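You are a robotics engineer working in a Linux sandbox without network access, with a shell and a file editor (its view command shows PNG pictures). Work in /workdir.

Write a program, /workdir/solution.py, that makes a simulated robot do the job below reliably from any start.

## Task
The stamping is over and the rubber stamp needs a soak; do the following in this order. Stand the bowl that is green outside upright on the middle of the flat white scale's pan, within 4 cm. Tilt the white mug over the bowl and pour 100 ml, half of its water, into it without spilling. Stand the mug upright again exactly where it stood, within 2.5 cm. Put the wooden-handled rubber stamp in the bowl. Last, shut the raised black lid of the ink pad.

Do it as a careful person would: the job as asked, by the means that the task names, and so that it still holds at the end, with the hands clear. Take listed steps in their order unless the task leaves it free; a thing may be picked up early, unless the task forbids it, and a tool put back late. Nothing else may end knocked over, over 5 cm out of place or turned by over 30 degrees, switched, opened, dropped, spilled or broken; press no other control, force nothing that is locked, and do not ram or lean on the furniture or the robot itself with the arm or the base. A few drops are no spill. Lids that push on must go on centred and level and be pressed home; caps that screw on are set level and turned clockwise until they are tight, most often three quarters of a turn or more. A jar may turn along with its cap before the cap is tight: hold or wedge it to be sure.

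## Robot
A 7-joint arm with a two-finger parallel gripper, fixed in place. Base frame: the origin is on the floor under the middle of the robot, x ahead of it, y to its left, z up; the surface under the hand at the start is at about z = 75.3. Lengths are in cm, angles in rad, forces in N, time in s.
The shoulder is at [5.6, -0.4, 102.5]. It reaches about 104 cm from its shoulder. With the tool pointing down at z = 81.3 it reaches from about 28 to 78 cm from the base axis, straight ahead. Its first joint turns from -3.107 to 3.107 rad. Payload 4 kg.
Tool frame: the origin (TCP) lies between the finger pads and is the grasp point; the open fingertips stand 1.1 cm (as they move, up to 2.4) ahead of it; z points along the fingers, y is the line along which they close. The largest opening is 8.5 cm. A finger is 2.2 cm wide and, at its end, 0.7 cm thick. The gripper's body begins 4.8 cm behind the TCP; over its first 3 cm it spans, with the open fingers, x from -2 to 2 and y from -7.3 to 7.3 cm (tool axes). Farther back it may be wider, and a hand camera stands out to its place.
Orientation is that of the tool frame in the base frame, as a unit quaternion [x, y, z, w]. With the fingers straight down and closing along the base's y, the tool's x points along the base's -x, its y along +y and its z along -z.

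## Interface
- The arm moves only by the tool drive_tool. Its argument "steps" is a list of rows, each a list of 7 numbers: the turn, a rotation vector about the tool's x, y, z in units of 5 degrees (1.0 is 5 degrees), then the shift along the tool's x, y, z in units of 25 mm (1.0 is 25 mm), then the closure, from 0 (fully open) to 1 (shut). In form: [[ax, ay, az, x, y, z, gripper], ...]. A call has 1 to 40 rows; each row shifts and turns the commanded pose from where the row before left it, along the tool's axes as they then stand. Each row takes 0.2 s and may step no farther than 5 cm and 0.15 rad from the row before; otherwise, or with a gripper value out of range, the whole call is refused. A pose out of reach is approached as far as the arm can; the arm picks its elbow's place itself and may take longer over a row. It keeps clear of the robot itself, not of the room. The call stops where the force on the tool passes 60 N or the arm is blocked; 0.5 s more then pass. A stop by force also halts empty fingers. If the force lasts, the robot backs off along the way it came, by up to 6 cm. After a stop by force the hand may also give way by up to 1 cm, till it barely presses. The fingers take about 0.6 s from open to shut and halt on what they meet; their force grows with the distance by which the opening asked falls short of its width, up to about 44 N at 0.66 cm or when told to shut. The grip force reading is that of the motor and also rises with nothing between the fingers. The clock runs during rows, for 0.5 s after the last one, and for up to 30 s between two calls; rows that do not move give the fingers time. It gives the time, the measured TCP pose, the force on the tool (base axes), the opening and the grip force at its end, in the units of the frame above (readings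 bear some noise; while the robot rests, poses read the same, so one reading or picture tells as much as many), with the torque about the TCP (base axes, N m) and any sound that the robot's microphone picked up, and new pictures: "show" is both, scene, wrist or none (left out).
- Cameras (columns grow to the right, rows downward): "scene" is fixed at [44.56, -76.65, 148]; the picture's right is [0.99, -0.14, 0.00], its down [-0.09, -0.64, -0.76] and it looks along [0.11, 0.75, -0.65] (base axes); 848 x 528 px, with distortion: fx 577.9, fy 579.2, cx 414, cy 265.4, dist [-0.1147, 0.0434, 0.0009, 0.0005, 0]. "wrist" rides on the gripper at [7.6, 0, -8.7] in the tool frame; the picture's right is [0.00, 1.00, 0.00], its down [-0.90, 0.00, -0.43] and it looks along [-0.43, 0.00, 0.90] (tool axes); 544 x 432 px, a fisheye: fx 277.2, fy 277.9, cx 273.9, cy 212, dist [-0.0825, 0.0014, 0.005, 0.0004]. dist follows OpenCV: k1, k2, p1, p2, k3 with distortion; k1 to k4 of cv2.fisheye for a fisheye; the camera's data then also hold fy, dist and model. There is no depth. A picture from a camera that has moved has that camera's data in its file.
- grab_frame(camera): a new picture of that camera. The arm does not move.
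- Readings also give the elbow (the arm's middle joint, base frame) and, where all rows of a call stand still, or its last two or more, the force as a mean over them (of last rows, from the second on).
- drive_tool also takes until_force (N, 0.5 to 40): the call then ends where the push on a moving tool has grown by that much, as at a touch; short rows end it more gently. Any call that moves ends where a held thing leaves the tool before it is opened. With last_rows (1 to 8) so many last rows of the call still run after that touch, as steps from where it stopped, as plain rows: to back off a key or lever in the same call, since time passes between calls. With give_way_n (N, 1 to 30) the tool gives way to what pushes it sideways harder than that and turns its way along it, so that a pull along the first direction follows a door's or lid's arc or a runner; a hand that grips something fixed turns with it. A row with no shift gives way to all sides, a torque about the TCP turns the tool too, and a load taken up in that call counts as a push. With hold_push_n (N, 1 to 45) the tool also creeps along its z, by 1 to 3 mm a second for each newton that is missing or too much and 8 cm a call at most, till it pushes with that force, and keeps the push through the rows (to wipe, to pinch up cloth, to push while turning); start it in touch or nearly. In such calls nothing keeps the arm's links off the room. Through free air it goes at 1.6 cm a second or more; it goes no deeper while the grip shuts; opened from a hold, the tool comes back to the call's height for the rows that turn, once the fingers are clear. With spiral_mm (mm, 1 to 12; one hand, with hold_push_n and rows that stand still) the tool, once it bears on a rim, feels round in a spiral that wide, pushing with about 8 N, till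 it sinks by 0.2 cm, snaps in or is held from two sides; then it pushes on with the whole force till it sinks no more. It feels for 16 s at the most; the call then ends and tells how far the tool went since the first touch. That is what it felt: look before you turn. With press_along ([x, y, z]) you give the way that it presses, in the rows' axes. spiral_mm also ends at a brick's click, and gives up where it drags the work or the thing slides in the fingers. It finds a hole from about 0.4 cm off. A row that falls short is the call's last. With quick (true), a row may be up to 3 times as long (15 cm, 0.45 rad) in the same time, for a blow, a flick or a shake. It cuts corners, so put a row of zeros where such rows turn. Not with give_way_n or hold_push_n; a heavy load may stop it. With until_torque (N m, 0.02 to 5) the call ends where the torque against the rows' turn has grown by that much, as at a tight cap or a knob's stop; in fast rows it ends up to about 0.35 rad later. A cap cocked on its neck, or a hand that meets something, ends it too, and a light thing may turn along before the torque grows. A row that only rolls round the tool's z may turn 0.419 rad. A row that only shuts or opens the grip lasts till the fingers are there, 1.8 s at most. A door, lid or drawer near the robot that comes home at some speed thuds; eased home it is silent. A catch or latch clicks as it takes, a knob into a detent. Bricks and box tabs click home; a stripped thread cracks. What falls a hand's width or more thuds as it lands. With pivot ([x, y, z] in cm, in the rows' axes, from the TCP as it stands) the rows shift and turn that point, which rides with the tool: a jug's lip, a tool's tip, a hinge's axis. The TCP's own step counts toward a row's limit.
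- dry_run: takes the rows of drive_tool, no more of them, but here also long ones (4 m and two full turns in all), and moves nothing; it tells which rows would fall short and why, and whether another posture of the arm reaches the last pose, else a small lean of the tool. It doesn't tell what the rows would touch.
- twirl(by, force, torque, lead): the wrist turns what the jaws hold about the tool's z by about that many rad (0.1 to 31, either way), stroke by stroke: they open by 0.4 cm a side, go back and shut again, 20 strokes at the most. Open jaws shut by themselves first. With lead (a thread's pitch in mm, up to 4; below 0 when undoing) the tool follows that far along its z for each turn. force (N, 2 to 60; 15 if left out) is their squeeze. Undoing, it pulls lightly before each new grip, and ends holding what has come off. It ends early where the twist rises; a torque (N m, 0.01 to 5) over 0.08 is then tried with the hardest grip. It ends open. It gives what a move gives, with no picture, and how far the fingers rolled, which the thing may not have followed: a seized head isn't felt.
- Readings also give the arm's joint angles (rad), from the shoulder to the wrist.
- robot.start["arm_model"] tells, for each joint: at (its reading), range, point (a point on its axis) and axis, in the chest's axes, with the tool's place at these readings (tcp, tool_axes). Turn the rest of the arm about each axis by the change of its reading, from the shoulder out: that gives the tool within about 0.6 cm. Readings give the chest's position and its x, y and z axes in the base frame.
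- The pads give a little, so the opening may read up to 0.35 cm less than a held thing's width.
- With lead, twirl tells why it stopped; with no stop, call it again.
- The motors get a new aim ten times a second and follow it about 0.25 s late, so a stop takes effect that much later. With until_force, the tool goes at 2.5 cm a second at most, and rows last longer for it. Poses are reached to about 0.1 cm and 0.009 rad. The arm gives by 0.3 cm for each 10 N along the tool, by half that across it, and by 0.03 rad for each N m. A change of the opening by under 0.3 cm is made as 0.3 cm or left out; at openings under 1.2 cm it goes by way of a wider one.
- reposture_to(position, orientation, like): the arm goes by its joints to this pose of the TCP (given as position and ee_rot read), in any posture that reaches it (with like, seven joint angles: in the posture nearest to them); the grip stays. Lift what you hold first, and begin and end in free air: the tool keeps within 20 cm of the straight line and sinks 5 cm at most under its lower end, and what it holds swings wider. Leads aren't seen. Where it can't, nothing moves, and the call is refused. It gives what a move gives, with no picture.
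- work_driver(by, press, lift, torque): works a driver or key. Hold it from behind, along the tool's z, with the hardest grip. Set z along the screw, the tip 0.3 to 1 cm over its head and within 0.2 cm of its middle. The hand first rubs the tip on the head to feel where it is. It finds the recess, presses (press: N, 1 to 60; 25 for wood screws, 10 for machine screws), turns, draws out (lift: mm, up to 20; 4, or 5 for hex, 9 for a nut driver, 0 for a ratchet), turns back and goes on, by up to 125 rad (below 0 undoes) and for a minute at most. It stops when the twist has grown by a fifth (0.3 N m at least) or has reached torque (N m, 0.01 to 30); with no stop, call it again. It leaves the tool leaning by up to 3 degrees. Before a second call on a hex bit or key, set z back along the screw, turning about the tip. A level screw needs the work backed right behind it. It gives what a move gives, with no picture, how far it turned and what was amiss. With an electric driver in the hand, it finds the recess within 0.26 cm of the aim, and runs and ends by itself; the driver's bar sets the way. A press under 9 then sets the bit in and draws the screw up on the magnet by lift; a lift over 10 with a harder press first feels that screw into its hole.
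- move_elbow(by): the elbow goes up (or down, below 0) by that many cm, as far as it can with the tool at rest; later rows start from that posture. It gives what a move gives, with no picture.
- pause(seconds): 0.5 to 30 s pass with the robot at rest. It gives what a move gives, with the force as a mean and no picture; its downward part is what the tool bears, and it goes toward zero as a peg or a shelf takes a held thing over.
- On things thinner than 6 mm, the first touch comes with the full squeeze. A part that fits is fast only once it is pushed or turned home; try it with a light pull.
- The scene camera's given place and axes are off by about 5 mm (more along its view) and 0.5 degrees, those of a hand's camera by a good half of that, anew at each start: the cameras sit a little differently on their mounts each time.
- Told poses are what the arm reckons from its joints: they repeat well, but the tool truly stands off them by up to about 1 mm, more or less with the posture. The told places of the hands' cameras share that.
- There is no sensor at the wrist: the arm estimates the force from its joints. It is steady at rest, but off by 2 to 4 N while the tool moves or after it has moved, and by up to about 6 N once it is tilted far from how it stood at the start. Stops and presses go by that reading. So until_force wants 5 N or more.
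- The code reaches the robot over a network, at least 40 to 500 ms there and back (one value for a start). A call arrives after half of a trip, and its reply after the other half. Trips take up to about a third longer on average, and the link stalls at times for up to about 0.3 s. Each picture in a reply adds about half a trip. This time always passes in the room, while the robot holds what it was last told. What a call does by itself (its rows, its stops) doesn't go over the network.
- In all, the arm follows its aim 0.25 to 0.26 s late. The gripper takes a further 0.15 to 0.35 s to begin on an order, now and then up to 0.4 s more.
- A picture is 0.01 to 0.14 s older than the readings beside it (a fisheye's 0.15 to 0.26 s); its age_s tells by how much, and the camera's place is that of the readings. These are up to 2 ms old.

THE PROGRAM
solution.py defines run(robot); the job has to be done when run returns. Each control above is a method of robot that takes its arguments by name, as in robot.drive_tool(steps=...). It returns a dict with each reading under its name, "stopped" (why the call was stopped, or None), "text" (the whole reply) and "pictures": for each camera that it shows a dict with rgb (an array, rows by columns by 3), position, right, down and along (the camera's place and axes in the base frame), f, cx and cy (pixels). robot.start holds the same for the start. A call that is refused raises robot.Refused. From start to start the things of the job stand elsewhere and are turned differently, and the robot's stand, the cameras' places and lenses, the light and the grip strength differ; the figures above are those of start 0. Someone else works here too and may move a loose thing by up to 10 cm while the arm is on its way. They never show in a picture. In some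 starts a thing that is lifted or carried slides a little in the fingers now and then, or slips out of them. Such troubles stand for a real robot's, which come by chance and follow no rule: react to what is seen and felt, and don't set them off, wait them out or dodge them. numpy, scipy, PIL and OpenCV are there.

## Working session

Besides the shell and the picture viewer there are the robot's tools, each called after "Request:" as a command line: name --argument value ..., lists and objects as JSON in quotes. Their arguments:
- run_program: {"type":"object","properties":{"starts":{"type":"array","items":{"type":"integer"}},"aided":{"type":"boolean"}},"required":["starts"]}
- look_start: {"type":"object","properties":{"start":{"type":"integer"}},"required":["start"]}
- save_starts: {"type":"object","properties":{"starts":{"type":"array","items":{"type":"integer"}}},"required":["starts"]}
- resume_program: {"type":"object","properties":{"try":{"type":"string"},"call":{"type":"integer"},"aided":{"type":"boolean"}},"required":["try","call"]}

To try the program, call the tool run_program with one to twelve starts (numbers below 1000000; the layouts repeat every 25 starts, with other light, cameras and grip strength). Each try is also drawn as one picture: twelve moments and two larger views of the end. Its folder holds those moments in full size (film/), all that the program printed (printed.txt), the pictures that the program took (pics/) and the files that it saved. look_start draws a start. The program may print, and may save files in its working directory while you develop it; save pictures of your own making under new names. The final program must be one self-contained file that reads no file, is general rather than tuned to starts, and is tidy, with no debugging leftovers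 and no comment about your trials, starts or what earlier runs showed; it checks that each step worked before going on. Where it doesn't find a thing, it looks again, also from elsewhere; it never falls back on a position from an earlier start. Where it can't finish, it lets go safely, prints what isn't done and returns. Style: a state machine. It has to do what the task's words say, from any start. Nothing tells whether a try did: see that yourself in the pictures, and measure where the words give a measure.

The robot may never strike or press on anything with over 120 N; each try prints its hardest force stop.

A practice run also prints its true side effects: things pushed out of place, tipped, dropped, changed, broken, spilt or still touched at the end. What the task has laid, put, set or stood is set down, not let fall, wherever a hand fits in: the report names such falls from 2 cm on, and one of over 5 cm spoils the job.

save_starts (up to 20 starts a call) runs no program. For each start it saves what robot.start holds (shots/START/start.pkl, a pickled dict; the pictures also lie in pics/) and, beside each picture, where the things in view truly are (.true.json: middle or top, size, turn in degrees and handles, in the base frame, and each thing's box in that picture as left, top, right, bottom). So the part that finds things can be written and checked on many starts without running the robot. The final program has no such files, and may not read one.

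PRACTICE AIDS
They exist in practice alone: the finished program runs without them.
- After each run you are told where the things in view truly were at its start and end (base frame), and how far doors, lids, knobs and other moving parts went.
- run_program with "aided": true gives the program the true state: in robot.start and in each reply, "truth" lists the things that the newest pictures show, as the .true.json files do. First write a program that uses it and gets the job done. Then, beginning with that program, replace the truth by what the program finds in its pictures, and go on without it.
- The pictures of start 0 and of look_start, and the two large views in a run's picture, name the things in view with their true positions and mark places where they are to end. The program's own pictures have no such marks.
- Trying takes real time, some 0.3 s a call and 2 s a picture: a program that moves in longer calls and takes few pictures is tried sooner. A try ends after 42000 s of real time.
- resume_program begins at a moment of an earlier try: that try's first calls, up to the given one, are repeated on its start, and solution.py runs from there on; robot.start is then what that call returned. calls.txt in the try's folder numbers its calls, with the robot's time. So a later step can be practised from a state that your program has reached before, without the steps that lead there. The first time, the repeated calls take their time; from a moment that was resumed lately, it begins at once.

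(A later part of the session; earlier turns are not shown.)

```bash
cd /workdir && cat src/1_geometry.py src/2_vision.py
```

```text
"""Soak the rubber stamp.

A state machine stands the bowl on the scale, pours 100 ml into it by the scale's
display, stands the mug back, puts the stamp in the bowl and shuts the ink pad.
Lengths are in cm and angles in rad; poses are 4 x 4 matrices in the base frame.
"""
import cv2
import numpy as np
from numpy import radians as rad
from scipy.spatial.transform import Rotation

UP = np.array([0.0, 0.0, 1.0])
TABLE = 75.0
PAN = TABLE + 1.8
CLUTTER_TOP = TABLE + 4.6

# A thing's frame lies in the middle of its foot. The mug's x points to its handle,
# the pad's y to its hinge. The scale's lies on its pan, with y away from the display.
BOWL_RADIUS, BOWL_HEIGHT = 6.2, 5.0
MUG_RADIUS, MUG_HEIGHT = 3.9, 9.5
KNOB_RADIUS, KNOB_HEIGHT = 1.55, 6.2
HINGE = np.array([0.0, 3.7, 1.2])
DISPLAY, BUTTON = np.array([0.0, -10.4, 0.0]), np.array([5.5, -10.4, 0.0])

WIDEST = 8.53
CAMERA_AT = np.array([7.6, 0.0, -8.7])
CAMERA_DIP = np.arctan2(0.43, 0.9)
CAMERA_AXIS = np.array([-np.sin(CAMERA_DIP), 0.0, np.cos(CAMERA_DIP)])
UPPER_ARM, FOREARM, WRIST_TO_TCP = 42.1, 31.4, 30.95


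class Trouble(Exception):
    """A step has not worked."""


# ---------------------------------------------------------------- geometry

def norm(vectors):
    return np.linalg.norm(vectors, axis=-1)


def unit(vectors):
    return vectors / norm(vectors)[..., None]


def wrap(angle):
    return (angle + np.pi) % (2 * np.pi) - np.pi


def heading(azimuth):
    return np.stack([np.cos(azimuth), np.sin(azimuth), np.zeros_like(azimuth)], -1)


def azimuth_of(vectors):
    return np.arctan2(vectors[..., 1], vectors[..., 0])


def turned(vector):
    return Rotation.from_rotvec(vector).as_matrix()


def turn_between(a, b):
    """The rotation vector from pose a to pose b, in a's axes."""
    return Rotation.from_matrix(a[:3, :3].T @ b[:3, :3]).as_rotvec()


def pose(axes, position):
    result = np.eye(4)
    result[:3, :3], result[:3, 3] = axes, position
    return result


def standing(position, yaw=0.0):
    return pose(turned(UP * yaw), position)


def shifted(poses, by):
    result = np.array(poses)
    result[..., :3, 3] += by
    return result


def placed(poses, points):
    """Points, or balls with their radius last, from a pose's frame into the base frame."""
    moved = points[:, :3] @ np.swapaxes(poses[..., :3, :3], -1, -2) + poses[..., None, :3, 3]
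    rest = np.broadcast_to(points[:, 3:], moved.shape[:-1] + (points.shape[1] - 3,))
    return np.concatenate([moved, rest], -1)


def apart(a, b):
    """How far two poses lie apart along the table."""
    return norm(a[:2, 3] - b[:2, 3])


def aim(azimuth, pitch):
    """Tool axes with the fingers pitched below a heading and the camera on top."""
    ahead, c, s = heading(azimuth), np.cos(pitch)[..., None], np.sin(pitch)[..., None]
    z, x = ahead * c - UP * s, ahead * s + UP * c
    return np.stack([x, np.cross(z, x), z], -1)


def ring(radius, height, count):
    return heading(np.arange(count) * 2 * np.pi / count) * radius + UP * height


def balls(points, radius):
    points = np.asarray(points, float)
    return np.c_[points, np.full(len(points), radius)]


BULK = {
    'bowl': np.r_[balls(ring(5.0, 3.8, 14), 1.4), balls(ring(2.2, 1.6, 6), 1.6)],
    'mug': np.r_[balls(np.concatenate([ring(2.6, z, 9) for z in (1.4, 3.6, 5.8, 8.1)]), 1.45),
                 balls([[5.2, 0, 7.4], [6.7, 0, 6.6], [6.8, 0, 4.6], [5.6, 0, 3.0]], 1.0)],
    'stamp': balls([[0, 0, KNOB_HEIGHT], [0, 0, 3.6], [-1.8, 0, 1.5], [1.8, 0, 1.5]], 1.7),
    'pad': np.r_[balls([[x, 4.6, 7.3] for x in np.linspace(-4.6, 4.6, 7)], 1.2),
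                 balls([[-2.3, 0, -1.2], [2.3, 0, -1.2]], 3.8)],
    'flask': balls([[0, 0, 18.5]], 3.8),
}


def hand_bulk(opening):
    """Balls round the hand, in the tool frame; the fingertips come first."""
    half = opening / 2
    out = np.sqrt(5.75 ** 2 - (half - 0.56) ** 2) - 4.4
    finger = np.array([
        [-0.5, half + 0.4, out + 0.5, 0.7], [0.5, half + 0.4, out + 0.5, 0.7],
        [-0.5, half + 0.6, out - 0.8, 0.8], [0.5, half + 0.6, out - 0.8, 0.8],
        [0.0, half + 1.0, out - 2.2, 1.35], [0.0, half + 1.7, out - 3.8, 1.5],
        [0.6, half + 2.2, out - 3.3, 1.1], [0.0, 3.0 + half / 2, out - 5.8, 1.6],
        [0.0, 5.2, 1.8 * out - 8.7, 1.5],
        [0.5, 1.0 + 0.7 * half, out - 4.6, 1.5], [0.6, 1.1 + 0.3 * half, -6.0, 1.7]])
    body = np.array([
        [0.5, 0, -6.2, 1.7], [0, 0, -8.6, 3.9], [0, 0, -13, 4.3], [0, 0, -18, 4.8], [0, 0, -24, 5.0],
        [0, 0, -31, 5.5], [8.3, 0, -9.4, 2.4], [5.0, 0, -11, 2.5], [5.3, -2.3, -17, 3.0],
        [5.3, 2.3, -17, 3.0], [-4.4, 0, -10.5, 2.5]])
    fingers = np.stack([finger, finger * [1, -1, 1, 1]], 1).reshape(-1, 4)
    return np.r_[fingers, body]


def clearance(poses, bulk, obstacles):
    """Least gap, for each pose, to obstacles: balls that reach down to the table."""
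    moving = placed(poses, bulk)[..., None, :]
    gap = moving[..., :3] - obstacles[:, :3]
    gap[..., 2] = np.maximum(gap[..., 2], 0)
    return (norm(gap) - moving[..., 3] - obstacles[:, 3]).min((-1, -2), initial=50.0)


def headroom(poses, bulk):
    """Height of the lowest point, for each pose."""
    moving = placed(poses, bulk)
    return (moving[..., 2] - moving[..., 3]).min(-1)


def sight_gap(eye, points, blockers):
    """By how much the lines from an eye to some points miss the blocking balls."""
    blockers = blockers[norm(blockers[:, :3] - eye) > blockers[:, 3] + 1.5]
    rays, to_ball = points - eye, blockers[:, :3] - eye
    share = np.clip(rays @ to_ball.T / (rays ** 2).sum(1)[:, None], 0, 1)
    return (norm(share[..., None] * rays[:, None] - to_ball) - blockers[:, 3]).min(1)


# ---------------------------------------------------------------- seeing

# A view's layers: lightness and two hues against the cloth, then how well each colour fits.
LIGHT, RED, BLUE, WHITE, WOOD, INK, GREEN, DARK = range(8)
CLOTH = np.array([4.2, -0.2, 0.37], np.float32)


def ramp(values, none, full):
    return np.clip((values - none) / (full - none), 0, 1)


def plane_across(axis):
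    first = unit(np.cross(axis, [1.0, 0, 0] if abs(axis[0]) < 0.8 else [0, 1.0, 0]))
    return np.array([first, np.cross(axis, first)])


class View:
    """A picture with its camera. What the blocking balls hide reads as NaN."""

    def __init__(self, picture, blockers):
        self.eye = np.array(picture['position'], float)
        self.axes = np.array([picture['right'], picture['down'], picture['along']], float)
        self.focal = np.array([picture['f'], picture['fy']])
        self.centre = np.array([picture['cx'], picture['cy']])
        self.lens = np.array(picture['dist'], float)
        self.fisheye = picture['model'] == 'fisheye'
        self.rgb = np.asarray(picture['rgb'], np.float32)
        self.layers = self.colour_layers()
        self.layers[self.hidden(blockers)] = np.nan

    def colour_layers(self):
        r, g, b = np.moveaxis(np.log(cv2.GaussianBlur(self.rgb, (0, 0), 0.7) + 4), -1, 0)
        tone, cloth = np.dstack([g, r - g, b - g]), CLOTH
        some = tone[::4, ::4].reshape(-1, 3)
        for _ in range(2):
            alike = some[(abs(some - cloth) < [0.7, 0.12, 0.09]).all(1)]
            cloth = np.median(alike, 0) if len(alike) > 300 else cloth
        light, red, blue = np.moveaxis(tone - cloth, -1, 0)
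        white = (ramp(blue, -0.02, -0.11) * ramp(blue, -0.56, -0.42) * ramp(abs(red + 0.05), 0.32, 0.18)
                 * ramp(light, -0.5, 0.0))
        white = np.maximum(white, ramp(np.min([r, g, b], 0), 5.15, 5.3))
        wood = ramp(red - blue, 0.36, 0.55) * ramp(abs(red - 0.2), 0.26, 0.14) * ramp(blue, -0.85, -0.68)
        green = ramp(red, -0.35, -0.6) * ramp(blue, -0.2, -0.45)
        return np.dstack([light, red, blue, white, wood, ramp(blue, 0.3, 0.47), green, ramp(light, 0.25, -0.35)])

    def hidden(self, blockers):
        mask = np.zeros(self.rgb.shape[:2], np.uint8)
        if self.fisheye:
            mask[:] = 1
            cv2.circle(mask, tuple(self.centre.round().astype(int).tolist()), int(0.98 * self.focal[0]), 0, -1)
        for *middle, radius in blockers:
            ray = middle - self.eye
            if ray @ self.axes[2] > 1 and norm(ray) > radius + 1.5:
                rim = ring(radius / np.sqrt(ray @ ray - radius ** 2), 0, 16)[:, :2] @ plane_across(unit(ray))
                cv2.fillConvexPoly(mask, self.pixels(self.eye + unit(ray) + rim).round().astype(np.int32), 1)
        return mask > 0

    def pixels(self, points):
        local, k = (points - self.eye) @ self.axes.T, self.lens
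        if self.fisheye:
            off_axis = norm(local[..., :2]) + 1e-9
            angle = np.minimum(np.arctan2(off_axis, local[..., 2]), 1.7)
            bent = angle * np.polyval([*k[3::-1], 1], angle ** 2)
            return local[..., :2] * (bent / off_axis)[..., None] * self.focal + self.centre
        flat = local[..., :2] / np.maximum(local[..., 2:], norm(local)[..., None] / 3)
        square = (flat ** 2).sum(-1)[..., None]
        bent = flat * (np.polyval([k[4], k[1], k[0], 1], square) + 2 * (flat @ k[[3, 2]])[..., None])
        return (bent + square * k[[3, 2]]) * self.focal + self.centre

    def sample(self, pixels):
        """The layers at a table of pixels."""
        where = np.clip(pixels, -9, 9000).astype(np.float32)
        return cv2.remap(self.layers, where, None, cv2.INTER_LINEAR, borderValue=(np.nan,) * 4)


class Model:
    """A thing as convex parts, each with a colour and a number of probes on its outline.

    core: points well inside it; distance: from where to look at it; least: the lowest score that counts;
    turns and rests: the ways it may stand; panel: dark points and light points beside them.
    """

    def __init__(self, parts, core, distance, least, turns=(0,), rests=(np.eye(4),), green_rim=False, panel=None):
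        self.parts, self.core = parts, np.array(core, float)
        self.colour, self.middle = parts[-1][0], self.core.mean(0)
        self.span = 2 + norm(parts[-1][1] - self.middle).max()
        self.distance, self.least, self.turns, self.rests = distance, least, rad(turns), rests
        self.green_rim, self.panel = green_rim, panel

    def centre(self, place):
        return place[:3, :3] @ self.middle + place[:3, 3]

    def spun(self, place, turn):
        pivot = self.centre(place)
        return standing(pivot, turn) @ shifted(place, -pivot)

    def outline(self, place, eye):
        """Probes on the outline as seen from the eye: points, outward directions and colours."""
        centre = self.centre(place)
        plane, hulls = plane_across(unit(centre - eye)), []
        for _, points, _ in self.parts:
            rays = placed(place, points) - eye
            flat = rays @ plane.T * (norm(centre - eye) / (rays @ unit(centre - eye)))[:, None]
            corners = cv2.convexHull(flat.astype(np.float32))[:, 0].astype(float)
            sides = np.roll(corners, -1, 0) - corners + 1e-9
            hulls.append((corners, sides, unit(sides[:, ::-1] * [1, -1])))
        probes = []
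        for index, (colour, _, count) in enumerate(self.parts):
            corners, sides, normals = hulls[index]
            ends = np.cumsum(norm(sides))
            run = (np.arange(count) + 0.5) / count * ends[-1]
            side = np.searchsorted(ends, run)
            points = corners[side] + sides[side] * (1 - (ends[side] - run) / norm(sides)[side])[:, None]
            free = np.ones(count, bool)
            for other, (its_corners, _, its_normals) in enumerate(hulls):
                if other < index or other > index and self.parts[other][0] == colour:
                    beyond = (points + 0.3 * normals[side]) @ its_normals.T - (its_corners * its_normals).sum(1)
                    free &= beyond.max(1) > 0
            probes.append((centre + points[free] @ plane, normals[side][free] @ plane, np.full(free.sum(), colour)))
        return [np.concatenate(column) for column in zip(*probes)]

    def match(self, view, place, shifts, gap):
        """For each shift of the pose, how well the picture shows the thing, and how much of it."""
        points, outward, colours = self.outline(place, view.eye)
        centre, probes = self.centre(place), np.arange(len(points))
        on = view.pixels(points)
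        across = view.pixels(points + outward * gap) - on
        across *= np.maximum(1.6 / (norm(across) + 1e-9), 1)[:, None]
        slides = (view.pixels(centre + shifts) - view.pixels(centre))[:, None]
        inner, outer = view.sample(on - across + slides), view.sample(on + across + slides)
        edge, rough = (norm((inner - other)[..., :3] * [1, 2, 2]) for other in (outer, np.roll(inner, 1, 1)))
        edge = edge / (edge + 0.3) - 0.5 * np.nan_to_num(rough / (rough + 0.6))
        if self.green_rim:
            hues = (inner + outer) / 2 - view.sample(on + slides)
            green = np.maximum(np.tanh((hues[..., RED] + hues[..., BLUE]) / 0.12), 2 * outer[..., GREEN] - 1)
            edge = np.minimum(edge + green, 0.9)
        like = inner[:, probes, colours]
        marks = like * (0.75 * edge + 0.25 * (1 - outer[:, probes, colours]))
        seen = np.isfinite(marks).mean(1)
        core = view.sample(view.pixels(placed(place, self.core)) + slides)
        filled = np.nan_to_num(core[..., self.colour], nan=0.8).mean(1)
        scores = np.nan_to_num(marks).mean(1) / (0.85 * seen + 0.15) * (0.4 + 0.6 * filled)
        if self.panel is not None:
            dark, light = (view.sample(view.pixels(placed(place, points)) + slides)[..., LIGHT].mean(1)
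                           for points in self.panel)
            scores *= 0.8 + 0.2 * np.nan_to_num(ramp(light - dark, 0.0, 0.3), nan=0.5)
        return scores, seen

    def slide(self, view, place, reach, step, gap):
        """The best score and pose among some shifts along the table."""
        steps = np.arange(-reach, reach + step / 2, step)
        shifts = np.stack(np.meshgrid(steps, steps, [0.0]), -1).reshape(-1, 3)
        scores = self.match(view, place, shifts, gap)[0]
        return scores.max(), shifted(place, shifts[scores.argmax()])

    def score(self, view, place, gap=0.3):
        return [value[0] for value in self.match(view, place, np.zeros((1, 3)), gap)]

    def fit(self, view, place, reach):
        """Bring a pose that is nearly right onto the picture."""
        for reach, step, gap, turn in ((reach, 0.3, 0.45, 6), (0.6, 0.15, 0.3, 2), (0.2, 0.05, 0.18, 0.6)):
            place = self.slide(view, place, reach, step, gap)[1]
            if len(self.turns) > 1:
                tries = [self.spun(place, rad(turn * k)) for k in (0, -1, 1, -2, 2, -3, 3)]
                place = max(tries, key=lambda one: self.score(view, one, gap)[0])
        return place


def box(xs, ys, zs):
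    return np.stack(np.meshgrid(xs, ys, zs), -1).reshape(-1, 3).astype(float)


def swept(points, shape):
    return (points[:, None] + shape).reshape(-1, 3)


def globe(radius, height):
    return np.concatenate([ring(radius * np.cos(a), height + radius * np.sin(a), 14) for a in np.linspace(-1.3, 1.3, 7)])


LYING = pose(turned([np.pi / 2, 0, 0]), [0, 3.6, 1.6])
MUG_BODY = (WHITE, swept(box([0], [0], [0.3, MUG_HEIGHT]), ring(MUG_RADIUS, 0, 36)), 44)
MUG_HANDLE = np.array([[3.9, 0, 8.2], [6.2, 0, 8.3], [7.4, 0, 7.2], [7.7, 0, 5.5], [7, 0, 3.6], [3.9, 0, 1.9]])
MODELS = {
    'scale': Model([(WHITE, swept(box([-6.5, 6.5], [-10.8, 7.2], [0]), ring(2.0, 0, 20)), 64)],
                   box([-6, 0, 6], [-8, -1.8, 4.4], [0]), 34, 0.42, range(0, 360, 12),
                   panel=(np.r_[DISPLAY + box([-1, 0, 1], [0], [0]), BUTTON + ring(0.5, 0, 3)],
                          DISPLAY + box([-6.3, -5.3, -4.3, 3.9], [0], [0]))),
    'bowl': Model([(WHITE, ring(BOWL_RADIUS - 0.05, BOWL_HEIGHT, 60), 60)],
                  ring(4.6, BOWL_HEIGHT, 8), 25, 0.42, green_rim=True),
    'mug': Model([(WHITE, swept(MUG_HANDLE, box([0], [-0.65, 0.65], [0])), 22), MUG_BODY],
                 np.r_[ring(2.2, 4, 4), ring(2.2, 8, 4)], 24, 0.42, range(0, 360, 20)),
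    'stamp': Model([(WOOD, globe(KNOB_RADIUS, KNOB_HEIGHT), 24), (WOOD, box([-3.1, 3.1], [-1.6, 1.6], [0.5, 2.2]), 32)],
                   [[0, 0, KNOB_HEIGHT], [0, 0, 3.6], [-1.2, 0, 1.7], [1.2, 0, 1.7]], 23, 0.3,
                   range(0, 360, 20), (np.eye(4), LYING)),
    'pad': Model([(DARK, swept(np.array([[0, 3.7, 1.6], [0, 4.95, 8.3]]), box([-5.5, 5.5], [0, 0.9], [0])), 30),
                  (INK, box([-5, 5], [-3.1, 3.1], [1.6]), 44)],
                 box([-2, 2], [-1.5, 1.5], [1.6]), 26, 0.22, range(0, 360, 15)),
    'flask': Model([(GREEN, swept(box([0], [0], [1.5, 16]), ring(3.4, 0, 20)), 40)],
                   box([0], [0], [4, 7, 10, 13]), 30, 0.42),
}
CLOSE_UP, FARTHEST_MOVE, REACH = 45.0, 14.0, 110.0


def ground(name, points, places):
    """The height on which a thing would stand at these points."""
    height = np.full(len(points), PAN if name == 'scale' else TABLE)
    if name != 'scale' and 'scale' in places:
        local = placed(np.linalg.inv(places['scale']), points)
        height[(abs(local[:, 0]) < 8.5) & (abs(local[:, 1] + 1.8) < 11)] = PAN
    if name == 'stamp' and 'bowl' in places:
        height[norm(points[:, :2] - places['bowl'][:2, 3]) < 4.5] = places['bowl'][2, 3] + 1.1
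    return height


def is_lying(place):
    return place[2, 2] < 0.7


def grounded(name, place, places):
    foot = LYING[2, 3] if is_lying(place) else 0.0
    return shifted(place, UP * (ground(name, MODELS[name].centre(place)[None], places)[0] + foot - place[2, 3]))


def candidates(name, view, places, around, within):
    """The poses that fit one picture best, out of all within some way of a point."""
    model, steps = MODELS[name], np.arange(-within, within + 1, 1.5)
    spots = around * [1, 1, 0] + box(steps, steps, [0])
    spots = spots[(norm(spots - around * [1, 1, 0]) < within) & (norm(spots) > 15)]
    spots[:, 2] = ground(name, spots, places)
    tries = []
    for rest in model.rests:
        core = placed(rest, model.core)
        core[:, :2] -= core[:, :2].mean(0)
        filled, beside = (np.nan_to_num(view.sample(view.pixels(spots[:, None] + points))[..., model.colour]).mean(1)
                          for points in (core, ring(model.span, core[:, 2].mean(), 16)))
        rough, left = [], (filled > 0.45) & (beside < 0.8)
        while left.any() and len(rough) < 60:
            spot = spots[np.argmax(filled * (1.2 - beside) * left)]
            left &= abs(spots - spot)[:, :2].max(1) > 4
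            start = shifted(rest, spot - model.centre(rest) * [1, 1, 0])
            rough.append(max((model.slide(view, model.spun(start, turn), 4, 1, 0.9)
                              for turn in model.turns[:max(1, len(model.turns) // 2):2]), key=lambda hit: hit[0]))
        for _, start in sorted(rough, key=lambda hit: -hit[0])[:4]:
            start = grounded(name, start, places)
            tries += [model.slide(view, model.spun(start, turn), 2.4, 0.6, 0.6) for turn in model.turns]
    return [model.fit(view, place, 1.2) for _, place in sorted(tries, key=lambda hit: -hit[0])[:6]]


def weigh_up(model, views, place):
    """A pose's score over all views, each of which may shift it by its camera's error."""
    total = weight = 0.0
    for view in views:
        distance = norm(place[:3, 3] - view.eye)
        score, there = model.slide(view, place, 0.6 if distance < CLOSE_UP else 1.5, 0.3, 0.35)
        share = model.score(view, there)[1] ** 2 * view.focal[0] / distance
        total, weight = total + score * share, weight + share
    return total / (weight + 0.3)


def find(name, views, places, trust=0.0):
    """The thing's pose: near its known one, which gets a head start of trust, or else anywhere in reach."""
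    model, known = MODELS[name], places.get(name)
    around, within = (np.zeros(3), REACH) if known is None else (known[:3, 3], FARTHEST_MOVE)
    found = [(weigh_up(model, views, place), place)
             for view in views for place in candidates(name, view, places, around, within)]
    if known is not None:
        place = model.fit(views[0], known, 1.8)
        found.append((weigh_up(model, views, place) + trust, place))
    score, place = max(found, key=lambda hit: hit[0], default=(0.0, None))
    return place if score > model.least else None


def ink_in_view(view, pad):
    """The share of the pad's cushion that shows, or NaN where the pad is out of view."""
    cushion = placed(pad, box(np.linspace(-4.5, 4.5, 12), np.linspace(-3, 3, 20), [1.6]))
    ink = view.sample(view.pixels(cushion[None]))[0, :, INK]
    return np.nanmean(ink) if np.isfinite(ink).mean() > 0.6 else np.nan


DIGITS = """
..+####+.....+##+.....++###+....++###+.......++++..+######+....+###+...########+...+###+....+####+..
.+######+...+###+....+######+..+######+.....+###+..+######+...+#####+..########+.+#######..+######+.
.+##..+##..+#+##+....###+.+##..##+..+##.....####+..+#+.......+##+.+##.......+##..+##+.+##+.##+..+##.
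.##+..+##..+..##+....+++..+##+.++...+##....+####+..+#+.......+#+............##+..##+...##++##...+##.
.##+...##+....##+.........+##.......+##...+#++##+..###++++...##+.+.........+##...+##..+##++##....##+
+##+...##+....##+........+##+.....+###+...##+.##+..#######+.+#######+......##+....+##+##+..##+..+##+
+##....##+....##+.......+###.....+###+...+#+..##+..###++###++###++###.....+##.....+#####+..###++###+
+##+...##+....##+......+##+.......++###.+##...##+........##++##+..+##+....##+....+##+.+##+..#######+
.##+..+##+....##+.....+##+..........+##++###+####+.......##+.##+...##+...+##.....##+...##+....+..##+
.##+..+##.....##+....+##+.....+++....##++########+.++....##+.##+...##+...##+.....##+...###..+...+##.
.+##+.##+....+###+...###+++++.+##++.+##+.....+##+..###..+##+.+##+.+##+...##+.....###...##+.###..##+.
..######...########++########+.+######+.......##+..+######+...+#####+...+##+.....+#######+.+######..
...+##+....++++++++..+++++++++..++##++........++....++##++.....++#++.....++........+###+.....+##+...
"""
DIGIT_PITCH, FIRST_DIGIT = 1.11, -1.97


def read_display(view, scale):
    """The three-digit number of grams on the display, or None where it is not plain."""
    glyphs = np.array([['.+#'.index(cell) for cell in row] for row in DIGITS.split()], np.float32)
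    glyphs = cv2.GaussianBlur(cv2.resize(np.pad(glyphs, ((2, 2), (0, 0))), None, fx=2, fy=2), (0, 0), 1.0)
    cell = DIGIT_PITCH / 20
    across = FIRST_DIGIT + DIGIT_PITCH + (np.arange(96) - 47.5) * cell
    down = 0.05 - (np.arange(70) - 34.5) * cell
    pixels = view.pixels(placed(scale, DISPLAY + box(across, down, [0]))).reshape(70, 96, 2)
    ink = -cv2.remap(view.rgb[..., 1], pixels.astype(np.float32), None, cv2.INTER_CUBIC)
    fits = np.array([cv2.matchTemplate(ink, glyph, cv2.TM_CCOEFF_NORMED) for glyph in np.hsplit(glyphs, 10)])
    fits = np.array([cv2.dilate(fit, np.ones((3, 3), np.uint8)) for fit in fits])
    slots = np.array([fits[..., 20 * slot:20 * slot + 37] for slot in range(3)]).reshape(3, 10, -1)
    slots = slots[..., slots.max(1).sum(0).argmax()]
    second, best = np.sort(slots, 1)[:, -2:].T
    if best.min() < 0.78 or (best - second).min() < 0.03:
        return None
    return int(slots.argmax(1) @ [100, 10, 1])
```

```bash
cd /workdir && cat src/3_arm.py
```

```text
# ---------------------------------------------------------------- the arm

UNREACHABLE = 100.0


def eased(length, turn, speed, rate):
    """Shares of a way, one for each row, that start and end gently."""
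    count = max(2, int(np.ceil(1.5 * max(length / speed, turn / rate) / 0.2)))
    share = np.arange(1, count + 1) / count
    return share * share * (3 - 2 * share)


def line(a, b, shares):
    turn = turn_between(a, b)
    return np.array([pose(a[:3, :3] @ turned(turn * s), a[:3, 3] * (1 - s) + b[:3, 3] * s)
                     for s in shares])


class Arm:
    """Moves the tool through poses and knows which poses suit the arm."""

    def __init__(self, robot):
        self.robot = robot
        self.reading = robot.start
        self.opening = WIDEST
        joints = np.array(robot.start['arm_model']['point'])
        self.shoulder = robot.start['chest position'] + np.r_[joints[0, :2], joints[1, 2]]

    @property
    def tool(self):
        return pose(Rotation.from_quat(self.reading['ee_rot']).as_matrix(), self.reading['position'])

    @property
    def width(self):
        return float(np.clip(self.reading['grip_width'], 0, WIDEST))

    def bearing(self, point):
        return azimuth_of(point - self.shoulder)

    def bulk(self):
        """Balls round the hand and the links, in the base frame."""
        hand = placed(self.tool, hand_bulk(self.width))
        joints = [self.shoulder - 28 * UP, self.shoulder, np.array(self.reading['elbow']), hand[-6, :3]]
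        links = [np.linspace(a, b, 9) for a, b in zip(joints, joints[1:])]
        return np.r_[hand, balls(np.concatenate(links), 6.0)]

    def posture(self, poses):
        """Reach of the wrist, forearm's pitch and tool axes in the forearm's, with the elbow up."""
        wrist = poses[..., :3, 3] - WRIST_TO_TCP * poses[..., :3, 2] - self.shoulder
        reach = norm(wrist)
        inner = (reach ** 2 + FOREARM ** 2 - UPPER_ARM ** 2) / (2 * reach * FOREARM)
        pitch = np.arccos(np.clip(inner, -1, 1)) - np.arcsin(wrist[..., 2] / reach)
        return reach, pitch, np.swapaxes(aim(azimuth_of(wrist), pitch), -1, -2) @ poses[..., :3, :3]

    def strain(self, poses):
        """How awkward each pose is: near the end of the reach or of a joint, or singular."""
        reach, _, axes = self.posture(poses)
        bend = np.arccos(np.clip(axes[..., 2, 2], -1, 1))
        roll = np.arctan2(axes[..., 1, 0] - axes[..., 0, 1], axes[..., 0, 0] + axes[..., 1, 1])
        steady = np.hypot(np.maximum(-axes[..., 0, 2], 0), axes[..., 1, 2])
        excess = [(35 - reach) / 4, (reach - 66) / 3, (0.35 - steady) / 0.2, (bend - 1.6) / 0.15,
                  abs(roll) / 1.5, (abs(roll) - 1.6) / 0.2]
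        return sum(np.maximum(e, 0) ** 2 for e in excess) + UNREACHABLE * ((reach < 27.5) | (reach > 71))

    def swing(self, a, b, shares):
        """Poses from a to b that go round the base rather than straight."""
        start, end = self.bearing(a[:3, 3]), self.bearing(b[:3, 3])
        flat = line(np.linalg.inv(standing(self.shoulder, start)) @ a,
                    np.linalg.inv(standing(self.shoulder, end)) @ b, shares)
        return np.array([standing(self.shoulder, start + wrap(end - start) * s) for s in shares]) @ flat

    def rows(self, poses):
        closure = float(np.clip(1 - self.opening / WIDEST, 0, 1))
        rows = []
        for a, b in zip([self.tool, *poses], poses):
            shift = a[:3, :3].T @ (b[:3, 3] - a[:3, 3])
            rows.append([*(turn_between(a, b) / rad(5)).tolist(), *(shift / 2.5).tolist(), closure])
        return rows

    def reaches(self, poses):
        """Whether the arm can go through these poses from where it is."""
        way = []
        for a, b in zip([self.tool, *poses], poses):
            count = 1 + int(max(norm(b[:3, 3] - a[:3, 3]) / 15, norm(turn_between(a, b)) / 0.6))
            way.extend(self.swing(a, b, np.arange(1, count + 1) / count))
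        try:
            return 'row' not in str(self.robot.dry_run(steps=self.rows(way)).get('would fall short'))
        except self.robot.Refused:
            return False

    def follow(self, poses, **options):
        """Drive through the poses, a row each. False where the call was stopped."""
        for first in range(0, len(poses), 40):
            part = poses[first:first + 40]
            self.reading = self.robot.drive_tool(steps=self.rows(part), **options)
            if self.reading['stopped']:
                return False
            if norm(self.tool[:3, 3] - part[-1][:3, 3]) > 1.0 or norm(turn_between(self.tool, part[-1])) > 0.06:
                raise Trouble('the arm fell short of its aim')
        return True

    def move(self, goal, speed=18.0, rate=0.6, round_base=False, **options):
        start = self.tool
        length, turn = norm(goal[:3, 3] - start[:3, 3]), norm(turn_between(start, goal))
        if round_base:
            swept = abs(wrap(self.bearing(goal[:3, 3]) - self.bearing(start[:3, 3])))
            length, turn = length * (1 + swept ** 2 / 8), turn + swept / 2
        shares = eased(length, turn, speed, rate)
        return self.follow((self.swing if round_base else line)(start, goal, shares), **options)

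    def feel(self, goal, force, step=0.2):
        """Creep to the goal. True where the tool met something on the way."""
        start = self.tool
        count = max(1, int(np.ceil(norm(goal[:3, 3] - start[:3, 3]) / step)))
        return not self.follow(line(start, goal, np.arange(1, count + 1) / count), until_force=force)

    def grip(self, opening):
        self.opening = opening
        self.follow([self.tool] * 6)

    def wait(self, seconds):
        self.reading = self.robot.pause(seconds=seconds)

    def reposture(self, goal):
        """Go to a pose by the joints, ending with the elbow up and the wrist untwisted."""
        like = [float(self.bearing(goal[:3, 3])), 0.2, 0.0, 1.6, 0.0, 1.0, 0.0]
        self.reading = self.robot.reposture_to(
            position=goal[:3, 3].tolist(), like=like,
            orientation=Rotation.from_matrix(goal[:3, :3]).as_quat().tolist())


# ---------------------------------------------------------------- ways to take hold, look and pour

def camera_over(target, distance, azimuth, dip):
    """The tool pose from which the hand's camera looks at the target."""
    axes = aim(azimuth, dip - CAMERA_DIP)
    return pose(axes, target - axes @ (CAMERA_AXIS * distance + CAMERA_AT))


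def wall_pinch(azimuth, lean, slope, radius, height):
    """A pinch of a round wall, leaning along it, in the frame of the vessel."""
    out = heading(azimuth)
    y = np.sign(lean) * (out * np.cos(slope) - UP * np.sin(slope))
    z = -(out * np.sin(slope) + UP * np.cos(slope)) * np.cos(lean) + np.cross(UP, out) * np.sin(lean)
    return pose(np.c_[np.cross(y, z), y, z], out * radius + UP * height)


def bowl_grasps():
    return [(wall_pinch(rad(azimuth), rad(lean), rad(18), 6.1, 5.1), ((abs(lean) - 28) / 15) ** 2)
            for azimuth in range(0, 360, 10) for lean in (-40, -30, -20, -10, 10, 20, 30, 40)]


def mug_grasps():
    """Grips round the body, from behind and above, with the handle ahead of the fingers or under the palm."""
    return [(pose(aim(rad(azimuth), rad(pitch)), UP * 7.2 - 0.3 * heading(rad(azimuth))),
             ((pitch - 48) / 20) ** 2 + np.sin(rad(azimuth)) ** 4 * 3)
            for azimuth in (*range(-50, 51, 10), *range(140, 221, 10)) for pitch in (40, 46, 54, 62)]


def stamp_grasps(lying):
    """Pinches of the knob; where the stamp lies on its side, from straight above and across it."""
    if lying:
        knob = placed(LYING, UP[None] * KNOB_HEIGHT)[0]
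        return [(np.linalg.inv(LYING) @ pose(aim(rad(azimuth), rad(89)), knob + 1.1 * UP), 0.0)
                for azimuth in (70, 90, 110, 250, 270, 290)]
    return [(pose(aim(rad(azimuth), rad(pitch)), UP * (KNOB_HEIGHT + 0.1)), ((pitch - 60) / 25) ** 2)
            for azimuth in range(0, 360, 10) for pitch in (50, 60, 70, 80, 89)]


def spouts(grip):
    """The tool's pose as seen from places on the mug's rim that are clear of fingers and handle, with their costs."""
    sides = rad([-62, -52, -40, 40, 52, 62])
    lips = azimuth_of(grip[:3, 2]) + sides
    frames = np.array([standing(heading(lip) * MUG_RADIUS + UP * MUG_HEIGHT, lip) for lip in lips])
    return np.linalg.inv(frames) @ grip, (sides / rad(45)) ** 4 / 2 + UNREACHABLE * (abs(wrap(lips)) < rad(55))


def pouring(bowl, azimuth, tilt):
    """The pose of the lip of a mug that is tilted close over the bowl."""
    past_middle = 1.6
    over_rim = 0.9 + min(MUG_HEIGHT * np.cos(tilt), (BOWL_RADIUS + past_middle) / max(np.tan(tilt), 1e-3))
    return pose(turned(UP * azimuth) @ turned([0, tilt, 0]),
                bowl[:3, 3] + heading(azimuth) * past_middle + UP * (BOWL_HEIGHT + over_rim))


def behind_lid(pad, axes, angle):
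    """The tool pose that has the shut fingertips behind the lid where it stands at this angle."""
    along, back = np.array([0, -np.cos(angle), np.sin(angle)]), np.array([0, np.sin(angle), np.cos(angle)])
    tip = placed(pad, np.array([HINGE + 5.8 * along + 1.2 * back]))[0]
    return pose(axes, tip - 2.0 * axes[:, 2])
```

```bash
cd /workdir && cat src/4_job.py
```

```text
# ---------------------------------------------------------------- the job

AMOUNT, SHORTFALL = 100.0, 6.0
FIRST_TILT, ML_PER_RAD = rad(58), 6.0 / rad(1)
OPENINGS = {'bowl': 4.3, 'mug': WIDEST, 'stamp': 6.2}
HELD_WIDTHS = {'bowl': (0.5, 2.2), 'mug': (7.3, 8.1), 'stamp': (2.2, 3.6)}
TURNS = rad(np.arange(0, 360, 15))
TRUST = 0.08


def way_out(tool):
    """The upward direction in the plane of the finger pads."""
    return unit(UP - tool[:3, 1] * tool[2, 1])


def crowding(gaps):
    return (np.maximum(2.5 - gaps, 0) / 0.8) ** 2 + UNREACHABLE * (gaps < -0.3)


def turning(tools, start):
    """The cost of turning the tool from one pose to each of some others."""
    return 3 - np.einsum('nij,ij->n', tools[:, :3, :3], start[:3, :3])


def ways_over(targets):
    """A function that gives, for a grasp, the ways on to these places, and their costs."""
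    return lambda grasp: (shifted(targets @ grasp, UP * 6)[:, None], np.zeros(len(targets)))


class Job:
    """The states of the job, each of which returns the next, and the skills they share."""

    def __init__(self, robot):
        self.robot, self.arm = robot, Arm(robot)
        self.places = {}
        self.held = self.grip = self.grip_width = None
        self.mug_home = self.tare = self.tilt = None
        self.poured, self.lid = 0.0, 'raised'
        self.done, self.troubles = set(), 0

    # -- moving

    def load(self):
        """Balls round the held thing, in the tool frame."""
        return placed(np.linalg.inv(self.grip), BULK[self.held]) if self.held else np.zeros((0, 4))

    def bulk(self):
        return np.r_[hand_bulk(max(self.arm.opening, self.arm.width)), self.load()]

    def obstacles(self, *but):
        return np.concatenate([np.zeros((0, 4))] + [placed(place, BULK[name]) for name, place in self.places.items()
                                                    if name in BULK and name not in (self.held, *but)])

    def check_load(self):
        if self.held and self.arm.width < 0.1:
            name, self.held = self.held, None
            thing = self.arm.tool @ np.linalg.inv(self.grip)
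            self.places[name] = grounded(name, standing(thing[:3, 3], azimuth_of(thing[:3, 0])), self.places)
            raise Trouble(f'the {name} has slipped out of the fingers')

    def move(self, goal, **options):
        if self.held:
            options = {'speed': 10.0, 'rate': 0.4, **options}
        arrived = self.arm.move(goal, **options)
        self.check_load()
        if not arrived:
            raise Trouble('the arm was stopped on its way')

    def travel(self, goal):
        """Go to the goal by the lowest way that keeps clear of everything."""
        start, bulk, obstacles = self.arm.tool, self.bulk(), self.obstacles()
        for level in min(start[2, 3], goal[2, 3]) + np.arange(30):
            a, b = (shifted(end, UP * max(level - end[2, 3], 0)) for end in (start, goal))
            way = self.arm.swing(a, b, np.linspace(0, 1, 24))
            if clearance(way, bulk, obstacles).min() > 2.0 and headroom(way, bulk).min() > CLUTTER_TOP + 1.5:
                break
        for corner in (a, b, goal):
            if norm(corner[:3, 3] - self.arm.tool[:3, 3]) > 0.3 or norm(turn_between(corner, self.arm.tool)) > 0.02:
                self.move(corner, round_base=True)

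    def choose(self, ways, costs):
        """The index of the cheapest of some ways, each a list of poses, that the arm can go.

        After troubles chance has a say, so that a step is not tried again in the very same way.
        """
        costs = costs + self.arm.strain(ways).max(-1)
        chance = np.random.default_rng(self.troubles).random(len(costs)) * min(self.troubles, 4) / 2
        for index in np.argsort(costs + chance)[:15]:
            if costs[index] < UNREACHABLE and self.arm.reaches(ways[index]):
                return index
        raise Trouble('no way is within reach')

    # -- looking

    def see(self, *cameras):
        blockers = np.r_[self.arm.bulk(), placed(self.arm.tool, self.load())]
        return [View(self.robot.grab_frame(camera=camera)['pictures'][camera], blockers) for camera in cameras]

    def look_at(self, target, distance, side=0.0, dip=rad(75)):
        """Bring the hand's camera to a point, as nearly from the wanted side as the arm can."""
        azimuth = self.arm.bearing(target) + side
        changes = rad([(a, d) for a in range(-45, 46, 15) for d in range(-20, 41, 10)])
        tools = np.array([camera_over(target, distance, azimuth + a, dip + d) for a, d in changes])
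        self.arm.opening = WIDEST
        costs = (changes ** 2).sum(1) * 10 + crowding(clearance(tools, self.bulk(), self.obstacles()) - 1.5)
        self.travel(tools[self.choose(tools[:, None], costs)])

    def update(self, views, *but):
        """Take up what has not been seen yet, and follow what has plainly been moved."""
        for name, model in MODELS.items():
            known = self.places.get(name)
            if name in (self.held, *but) or known is not None and weigh_up(model, views, known) > model.least:
                continue
            place = find(name, views, self.places, TRUST)
            if place is not None and (known is None or apart(place, known) > 4):
                self.places[name] = place

    def search(self, name):
        """Look over the table from one place after another till the thing shows."""
        middle = self.arm.bearing(self.middle())
        for side, radius in ((0, 65), (0, 40), (-35, 70), (-35, 42), (35, 70), (35, 42), (70, 55), (-70, 55)):
            spot = self.arm.shoulder + heading(middle + rad(side)) * radius
            self.look_at(np.r_[spot[:2], TABLE], 42, dip=rad(80))
            self.update(self.see('wrist', 'scene'))
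            if name in self.places:
                return
        raise Trouble(f'the {name} is not to be seen')

    def middle(self):
        """The middle of the job's things, as far as they are known."""
        known = [place[:3, 3] for name, place in self.places.items() if name != 'flask']
        return np.mean(known or [self.arm.tool[:3, 3]], 0)

    def inspect(self, name):
        """Find where a thing stands now, from close by."""
        for side in rad([0, 0, 35, -35]):
            if name not in self.places:
                self.search(name)
            before = self.places[name]
            self.look_at(MODELS[name].centre(before), MODELS[name].distance, side)
            views = self.see('wrist', 'scene')
            place = find(name, views[:1], self.places)
            if place is None:
                del self.places[name]
                self.update(views)
                continue
            self.places[name] = place
            self.update(views, name)
            if apart(place, before) < 5:
                return place
        raise Trouble(f'the {name} cannot be made out')

    def confirm(self, name, view, slack):
        """See that a thing is still where it was, unless it is mostly hidden, and give its pose in this view."""
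        before = self.places[name]
        place = find(name, [view], self.places, TRUST)
        if place is None and MODELS[name].score(view, before)[1] < 0.6:
            return before
        if place is None or apart(place, before) > slack:
            self.places[name] = before if place is None else place
            raise Trouble(f'the {name} has been moved')
        return place

    # -- handling

    def pick(self, name, grasps, onward):
        """Take a thing by the grasp that best suits its surroundings and the ways it may go on."""
        bulk, obstacles = hand_bulk(OPENINGS[name]), self.obstacles(name)
        ways, costs = [], []
        for grasp, cost in grasps:
            tool = self.places[name] @ grasp
            way = np.array([shifted(tool, way_out(tool) * 5), tool, shifted(tool, UP * 7)])
            later, extra = onward(grasp)
            best = np.argmin(self.arm.strain(later).max(-1) + extra + turning(later[:, 0], tool))
            ways.append([*way, *later[best]])
            costs.append(cost + extra[best] + crowding(clearance(way[:2], bulk, obstacles).min()))
        best = self.choose(np.array(ways), np.array(costs))
        over, tool = ways[best][:2]
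        self.arm.opening = OPENINGS[name]
        self.travel(shifted(over, UP * 2))
        self.move(over)
        before = self.places[name]
        correction = (self.confirm(name, self.see('wrist')[0], 1.3) - before)[:3, 3]
        self.places[name], over, tool = shifted([before, over, tool], correction)
        try:
            self.close_on(name, over, tool)
        except Trouble:
            self.arm.grip(OPENINGS[name])
            self.move(over)
            raise
        self.held, self.grip, self.grip_width = name, grasps[best][0], self.arm.width

    def close_on(self, name, over, tool):
        self.move(over)
        if self.arm.feel(tool, 8, step=0.5):
            raise Trouble(f'the fingers met something on their way to the {name}')
        views = self.see('wrist', 'scene')
        self.confirm(name, views[0], 0.9)
        self.update(views, name)
        self.arm.grip(0.0)
        least, most = HELD_WIDTHS[name]
        if not least < self.arm.width < most:
            raise Trouble(f'the fingers have missed the {name}')

    def put(self, targets, support=None):
        """Set the held thing down at the handiest of some poses."""
        name, tools = self.held, targets @ self.grip
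        gaps = clearance(tools, hand_bulk(OPENINGS[name]), self.obstacles(support))
        best = self.choose(np.stack([shifted(tools, UP * 6), tools], 1), crowding(gaps) + turning(tools, self.arm.tool))
        tool = tools[best]
        self.travel(shifted(tool, UP * 6))
        if support:
            self.confirm(support, self.see('wrist')[0], 1.5)
        self.move(shifted(tool, UP * 3.5))
        for _ in range(2):
            met = self.arm.feel(shifted(tool, -UP * 1.5), 6)
            if not met or self.arm.tool[2, 3] < tool[2, 3] + 0.6:
                break
        self.let_go(targets[best])

    def let_go(self, place):
        name, self.held = self.held, None
        self.places[name] = place
        self.arm.grip(OPENINGS[name])
        self.move(shifted(self.arm.tool, way_out(self.arm.tool) * 6), speed=6.0)

    def recover(self):
        """After a trouble: put back what is held and get the hand clear."""
        self.check_load()
        if self.held:
            home = self.places[self.held]
            thing = self.arm.tool @ np.linalg.inv(self.grip)
            level = standing(np.zeros(3), azimuth_of(thing[:3, 0]) - azimuth_of(home[:3, 0])) @ home @ self.grip
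            self.move(pose(level[:3, :3], self.arm.tool[:3, 3] + UP * 2))
            self.put(home[None])
        self.move(shifted(self.arm.tool, UP * max(TABLE + 18 - self.arm.tool[2, 3], 0)))

    def set_aside(self):
        """The last resort: lower what is still held till something bears it, and let go."""
        if self.held:
            thing = self.arm.tool @ np.linalg.inv(self.grip)
            self.arm.feel(shifted(self.arm.tool, UP * (TABLE - 1 - thing[2, 3])), 6)
            self.let_go(thing)

    # -- states

    def survey(self):
        self.update([View(picture, self.arm.bulk()) for picture in self.robot.start['pictures'].values()])
        self.move(shifted(self.arm.tool, UP * max(TABLE + 38 - self.arm.tool[2, 3], 0)))
        azimuth = self.arm.bearing(self.middle())
        spot = self.arm.shoulder + heading(azimuth) * 60
        self.arm.reposture(camera_over(np.r_[spot[:2], TABLE], 50, azimuth, rad(82)))
        glimpsed, self.places = self.places, {}
        self.update(self.see('wrist', 'scene'))
        self.places = {**glimpsed, **self.places}
        for name in ('scale', 'bowl', 'mug', 'stamp', 'pad'):
            if name not in self.places:
                self.search(name)
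        return self.check_bowl

    def check_bowl(self):
        self.done.discard('bowl')
        self.inspect('scale')
        if apart(self.inspect('bowl'), self.places['scale']) > 2.2:
            return self.pick_bowl
        self.done.add('bowl')
        return self.check_mug

    def on_pan(self):
        return np.array([standing(self.places['scale'][:3, 3], turn) for turn in TURNS])

    def pick_bowl(self):
        targets = self.on_pan()
        self.pick('bowl', bowl_grasps(), ways_over(targets))
        return self.place_bowl

    def place_bowl(self):
        self.put(self.on_pan(), 'scale')
        return self.check_bowl

    def check_mug(self):
        self.done.discard('mug')
        if apart(self.places['bowl'], self.places['scale']) > 3.0:
            return self.check_bowl
        mug = self.inspect('mug')
        if 'water' not in self.done or apart(mug, self.mug_home) > 1.5:
            return self.pick_mug
        self.done.add('mug')
        return self.check_stamp

    def pours(self, grip):
        """Some poses of a pour, and its cost, for each place on the rim and each way that it may point."""
        lips = np.array([[pouring(self.places['bowl'], turn, rad(tilt)) for tilt in (0, 35, 70)] for turn in TURNS])
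        tools, costs = spouts(grip)
        return (lips @ tools[:, None, None]).reshape(-1, 3, 4, 4), np.repeat(costs, len(TURNS))

    def pick_mug(self):
        if 'water' in self.done:
            self.pick('mug', mug_grasps(), ways_over(self.mug_home[None]))
            return self.return_mug
        self.pick('mug', mug_grasps(), self.pours)
        if self.mug_home is None:
            self.mug_home = self.places['mug']
        return self.weigh

    def choose_pour(self):
        """The best pour, as a function that gives the tool's pose for a tilt."""
        ways, costs = self.pours(self.grip)
        gaps = clearance(ways, hand_bulk(self.arm.width), self.obstacles()).min(-1)
        best = self.choose(ways, costs + crowding(gaps + 1.0) + turning(ways[:, 0], self.arm.tool))
        spout, azimuth = spouts(self.grip)[0][best // len(TURNS)], TURNS[best % len(TURNS)]
        return lambda tilt: pouring(self.places['bowl'], azimuth, tilt) @ spout

    def reading_poses(self):
        """Poses near the pour, with their costs, from which the camera sees past the mug to the display."""
        over_bowl = shifted(self.choose_pour()(0.0), UP * 1.5)
        steps = [(x, y, turn) for x in range(-16, 17, 2) for y in range(-16, 17, 2) for turn in (-25, 0, 25)]
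        tools = np.array([pose(turned(UP * rad(turn)) @ over_bowl[:3, :3], over_bowl[:3, 3] + [x, y, 0])
                          for x, y, turn in steps])
        bulk, bowl = self.bulk(), placed(self.places['bowl'], BULK['bowl'])
        costs = norm(np.array(steps) / [8, 8, 40]) ** 2 + crowding(clearance(tools, bulk, self.obstacles()))
        corners = placed(self.places['scale'], DISPLAY + box([-2.5, 0, 2.5], [-1, 1], [0]))
        rim = placed(self.places['bowl'], ring(BOWL_RADIUS, BOWL_HEIGHT, 16))
        for index, tool in enumerate(tools):
            eye, hand = placed(tool, CAMERA_AT[None])[0], placed(tool, bulk)
            off_axis = np.arccos(unit(corners - eye) @ tool[:3, :3] @ CAMERA_AXIS).max()
            costs[index] += ((off_axis / 0.55) ** 4 + 8 * max(1.2 - sight_gap(eye, corners, np.r_[hand, bowl]).min(), 0)
                             + 10 * max((sight_gap(eye, rim, hand) < 0).mean() - 0.3, 0))
        return tools, costs

    def read_scale(self):
        """The grams on the display, once they have settled."""
        tools, costs = self.reading_poses()
        for _ in range(4):
            best = self.choose(tools[:, None], costs)
            self.travel(tools[best])
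            readings = []
            while len(readings) < 5 and None not in readings:
                self.arm.wait(1.5)
                view = self.see('wrist')[0]
                readings.append(read_display(view, self.confirm('scale', view, 2.0)))
                if len(readings) > 1 and None not in readings and abs(readings[-1] - readings[-2]) <= 2:
                    if MODELS['bowl'].score(view, self.places['bowl'])[1] > 0.6:
                        self.confirm('bowl', view, 1.5)
                    return readings[-1]
            costs += 5 * (norm(tools[:, :3, 3] - tools[best, :3, 3]) < 4)
        raise Trouble('the display cannot be read')

    def weigh(self):
        grams = self.read_scale()
        if self.tilt is None:
            self.tare = grams
        self.poured = grams - self.tare
        if self.poured < AMOUNT - SHORTFALL:
            return self.pour
        self.done.add('water')
        return self.return_mug

    def pour(self):
        """Tilt the mug as far as the missing water needs, slowly where it runs, and right it."""
        if self.tilt is None:
            brink, tilt = rad(38), FIRST_TILT
        else:
            brink, tilt = self.tilt - rad(6), self.tilt + min((AMOUNT - self.poured) / ML_PER_RAD, rad(9))
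        if tilt > rad(90):
            raise Trouble('the mug gives no more water')
        tilted = self.choose_pour()
        upright = tilted(0.0)
        self.travel(shifted(upright, UP * 1.5))
        if self.arm.width < self.grip_width - 0.3:
            raise Trouble('the mug has slid in the fingers')
        self.move(upright)
        self.tilt = tilt
        angles = np.r_[brink * eased(0, brink, 1, rad(20)), np.arange(brink, tilt, rad(0.6)), [tilt] * 5,
                       tilt * (1 - eased(0, tilt, 1, rad(30))), [0.0] * 5]
        poured = self.arm.follow([tilted(angle) for angle in angles])
        self.check_load()
        if not poured:
            raise Trouble('the pour was stopped')
        return self.weigh

    def return_mug(self):
        self.put(self.mug_home[None])
        return self.check_mug

    def check_stamp(self):
        self.done.discard('stamp')
        stamp = self.inspect('stamp')
        if norm(MODELS['stamp'].centre(stamp)[:2] - self.places['bowl'][:2, 3]) > 4.5:
            return self.pick_stamp
        self.done.add('stamp')
        return self.check_lid

    def in_bowl(self):
        """Poses for the stamp in the bowl, upright or on its side as it was found."""
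        rest = shifted(LYING, UP * 2.0) if is_lying(self.places['stamp']) else standing(UP * 1.2)
        return np.array([standing(self.places['bowl'][:3, 3], turn) @ rest for turn in TURNS])

    def pick_stamp(self):
        targets, grasps = self.in_bowl(), stamp_grasps(is_lying(self.places['stamp']))
        self.pick('stamp', grasps, ways_over(targets))
        return self.place_stamp

    def place_stamp(self):
        self.put(self.in_bowl(), 'bowl')
        return self.check_stamp

    def looks_shut(self):
        pad = self.places['pad']
        self.look_at(pad[:3, 3], 26, dip=rad(80))
        views = self.see('wrist')
        return ink_in_view(views[0], pad) < 0.05 and find('pad', views, self.places) is None

    def check_lid(self):
        if self.lid == 'raised' or not self.looks_shut():
            self.lid = 'raised'
            self.inspect('pad')
        if self.lid != 'pressed':
            return self.shut_lid
        self.done.add('lid')
        return self.review

    def shut_lid(self):
        """Fold the lid down with the shut fingertips and press it home."""
        pad = self.places['pad']
        choices = [(turn, pitch) for turn in TURNS for pitch in rad([60, 70, 80, 89])]
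        ways = np.array([[behind_lid(pad, aim(turn, pitch), rad(angle)) for angle in (122, 60, 0)]
                         for turn, pitch in choices])
        gaps = np.minimum(clearance(ways, hand_bulk(0.0), self.obstacles('pad')).min(-1),
                          clearance(ways[:, 0], hand_bulk(0.0), placed(pad, BULK['pad'])) + 1.5)
        axes = aim(*choices[self.choose(ways, crowding(gaps) + (ways[:, 0, 2, 2] + 1) * 10)])
        behind, shut = (behind_lid(pad, axes, rad(angle)) for angle in (122, 0))
        self.arm.opening = 0.0
        self.travel(shifted(behind, UP * 5))
        if self.arm.feel(behind, 6, step=0.5):
            self.move(shifted(behind, UP * 5))
            raise Trouble('the fingertips met something behind the lid')
        if self.lid == 'raised':
            self.confirm('pad', self.see('wrist')[0], 2.0)
        self.lid = 'folded'
        self.arm.follow([behind_lid(pad, axes, rad(angle)) for angle in np.linspace(122, 8, 30)], until_force=30)
        if self.arm.feel(shifted(shut, -UP * 1.5), 10) and abs(self.arm.tool[2, 3] - shut[2, 3] - 0.5) < 0.8:
            self.lid = 'pressed'
        self.move(shifted(self.arm.tool, UP * 10))
        if self.lid != 'pressed':
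            raise Trouble('the lid was not felt to come home')
        return self.check_lid

    def review(self):
        """With the hand clear, see that everything is still in its place."""
        self.look_at((self.places['bowl'][:3, 3] + self.places['mug'][:3, 3]) / 2, 40)
        self.update(self.see('wrist', 'scene'))
        if apart(self.places['bowl'], self.places['scale']) > 3.0 or apart(self.places['mug'], self.mug_home) > 2.0:
            return self.check_mug
        return None


STEPS = {'bowl': 'stand the bowl on the scale', 'water': 'pour 100 ml into the bowl',
         'mug': 'stand the mug back', 'stamp': 'put the stamp in the bowl', 'lid': 'shut the ink pad'}
MOST_TROUBLES, MOST_STATES = 12, 100


def run(robot):
    job = Job(robot)

    def attempt(step):
        try:
            return step()
        except (Trouble, robot.Refused) as trouble:
            print(f'{step.__name__}: {trouble}')
            job.troubles += 1
            return job.recover

    state = checkpoint = job.survey
    for _ in range(MOST_STATES):
        if state is None or job.troubles >= MOST_TROUBLES:
            break
        if state.__name__.startswith('check_'):
            checkpoint = state
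        state = (attempt(state) or checkpoint) if state == job.recover else attempt(state)
    if state is not None:
        attempt(job.recover)
        attempt(job.set_aside)
    undone = [text for step, text in STEPS.items() if step not in job.done]
    print('Not done: ' + '; '.join(undone) if undone else f'Done; the scale showed {job.poured:.0f} ml.')
```

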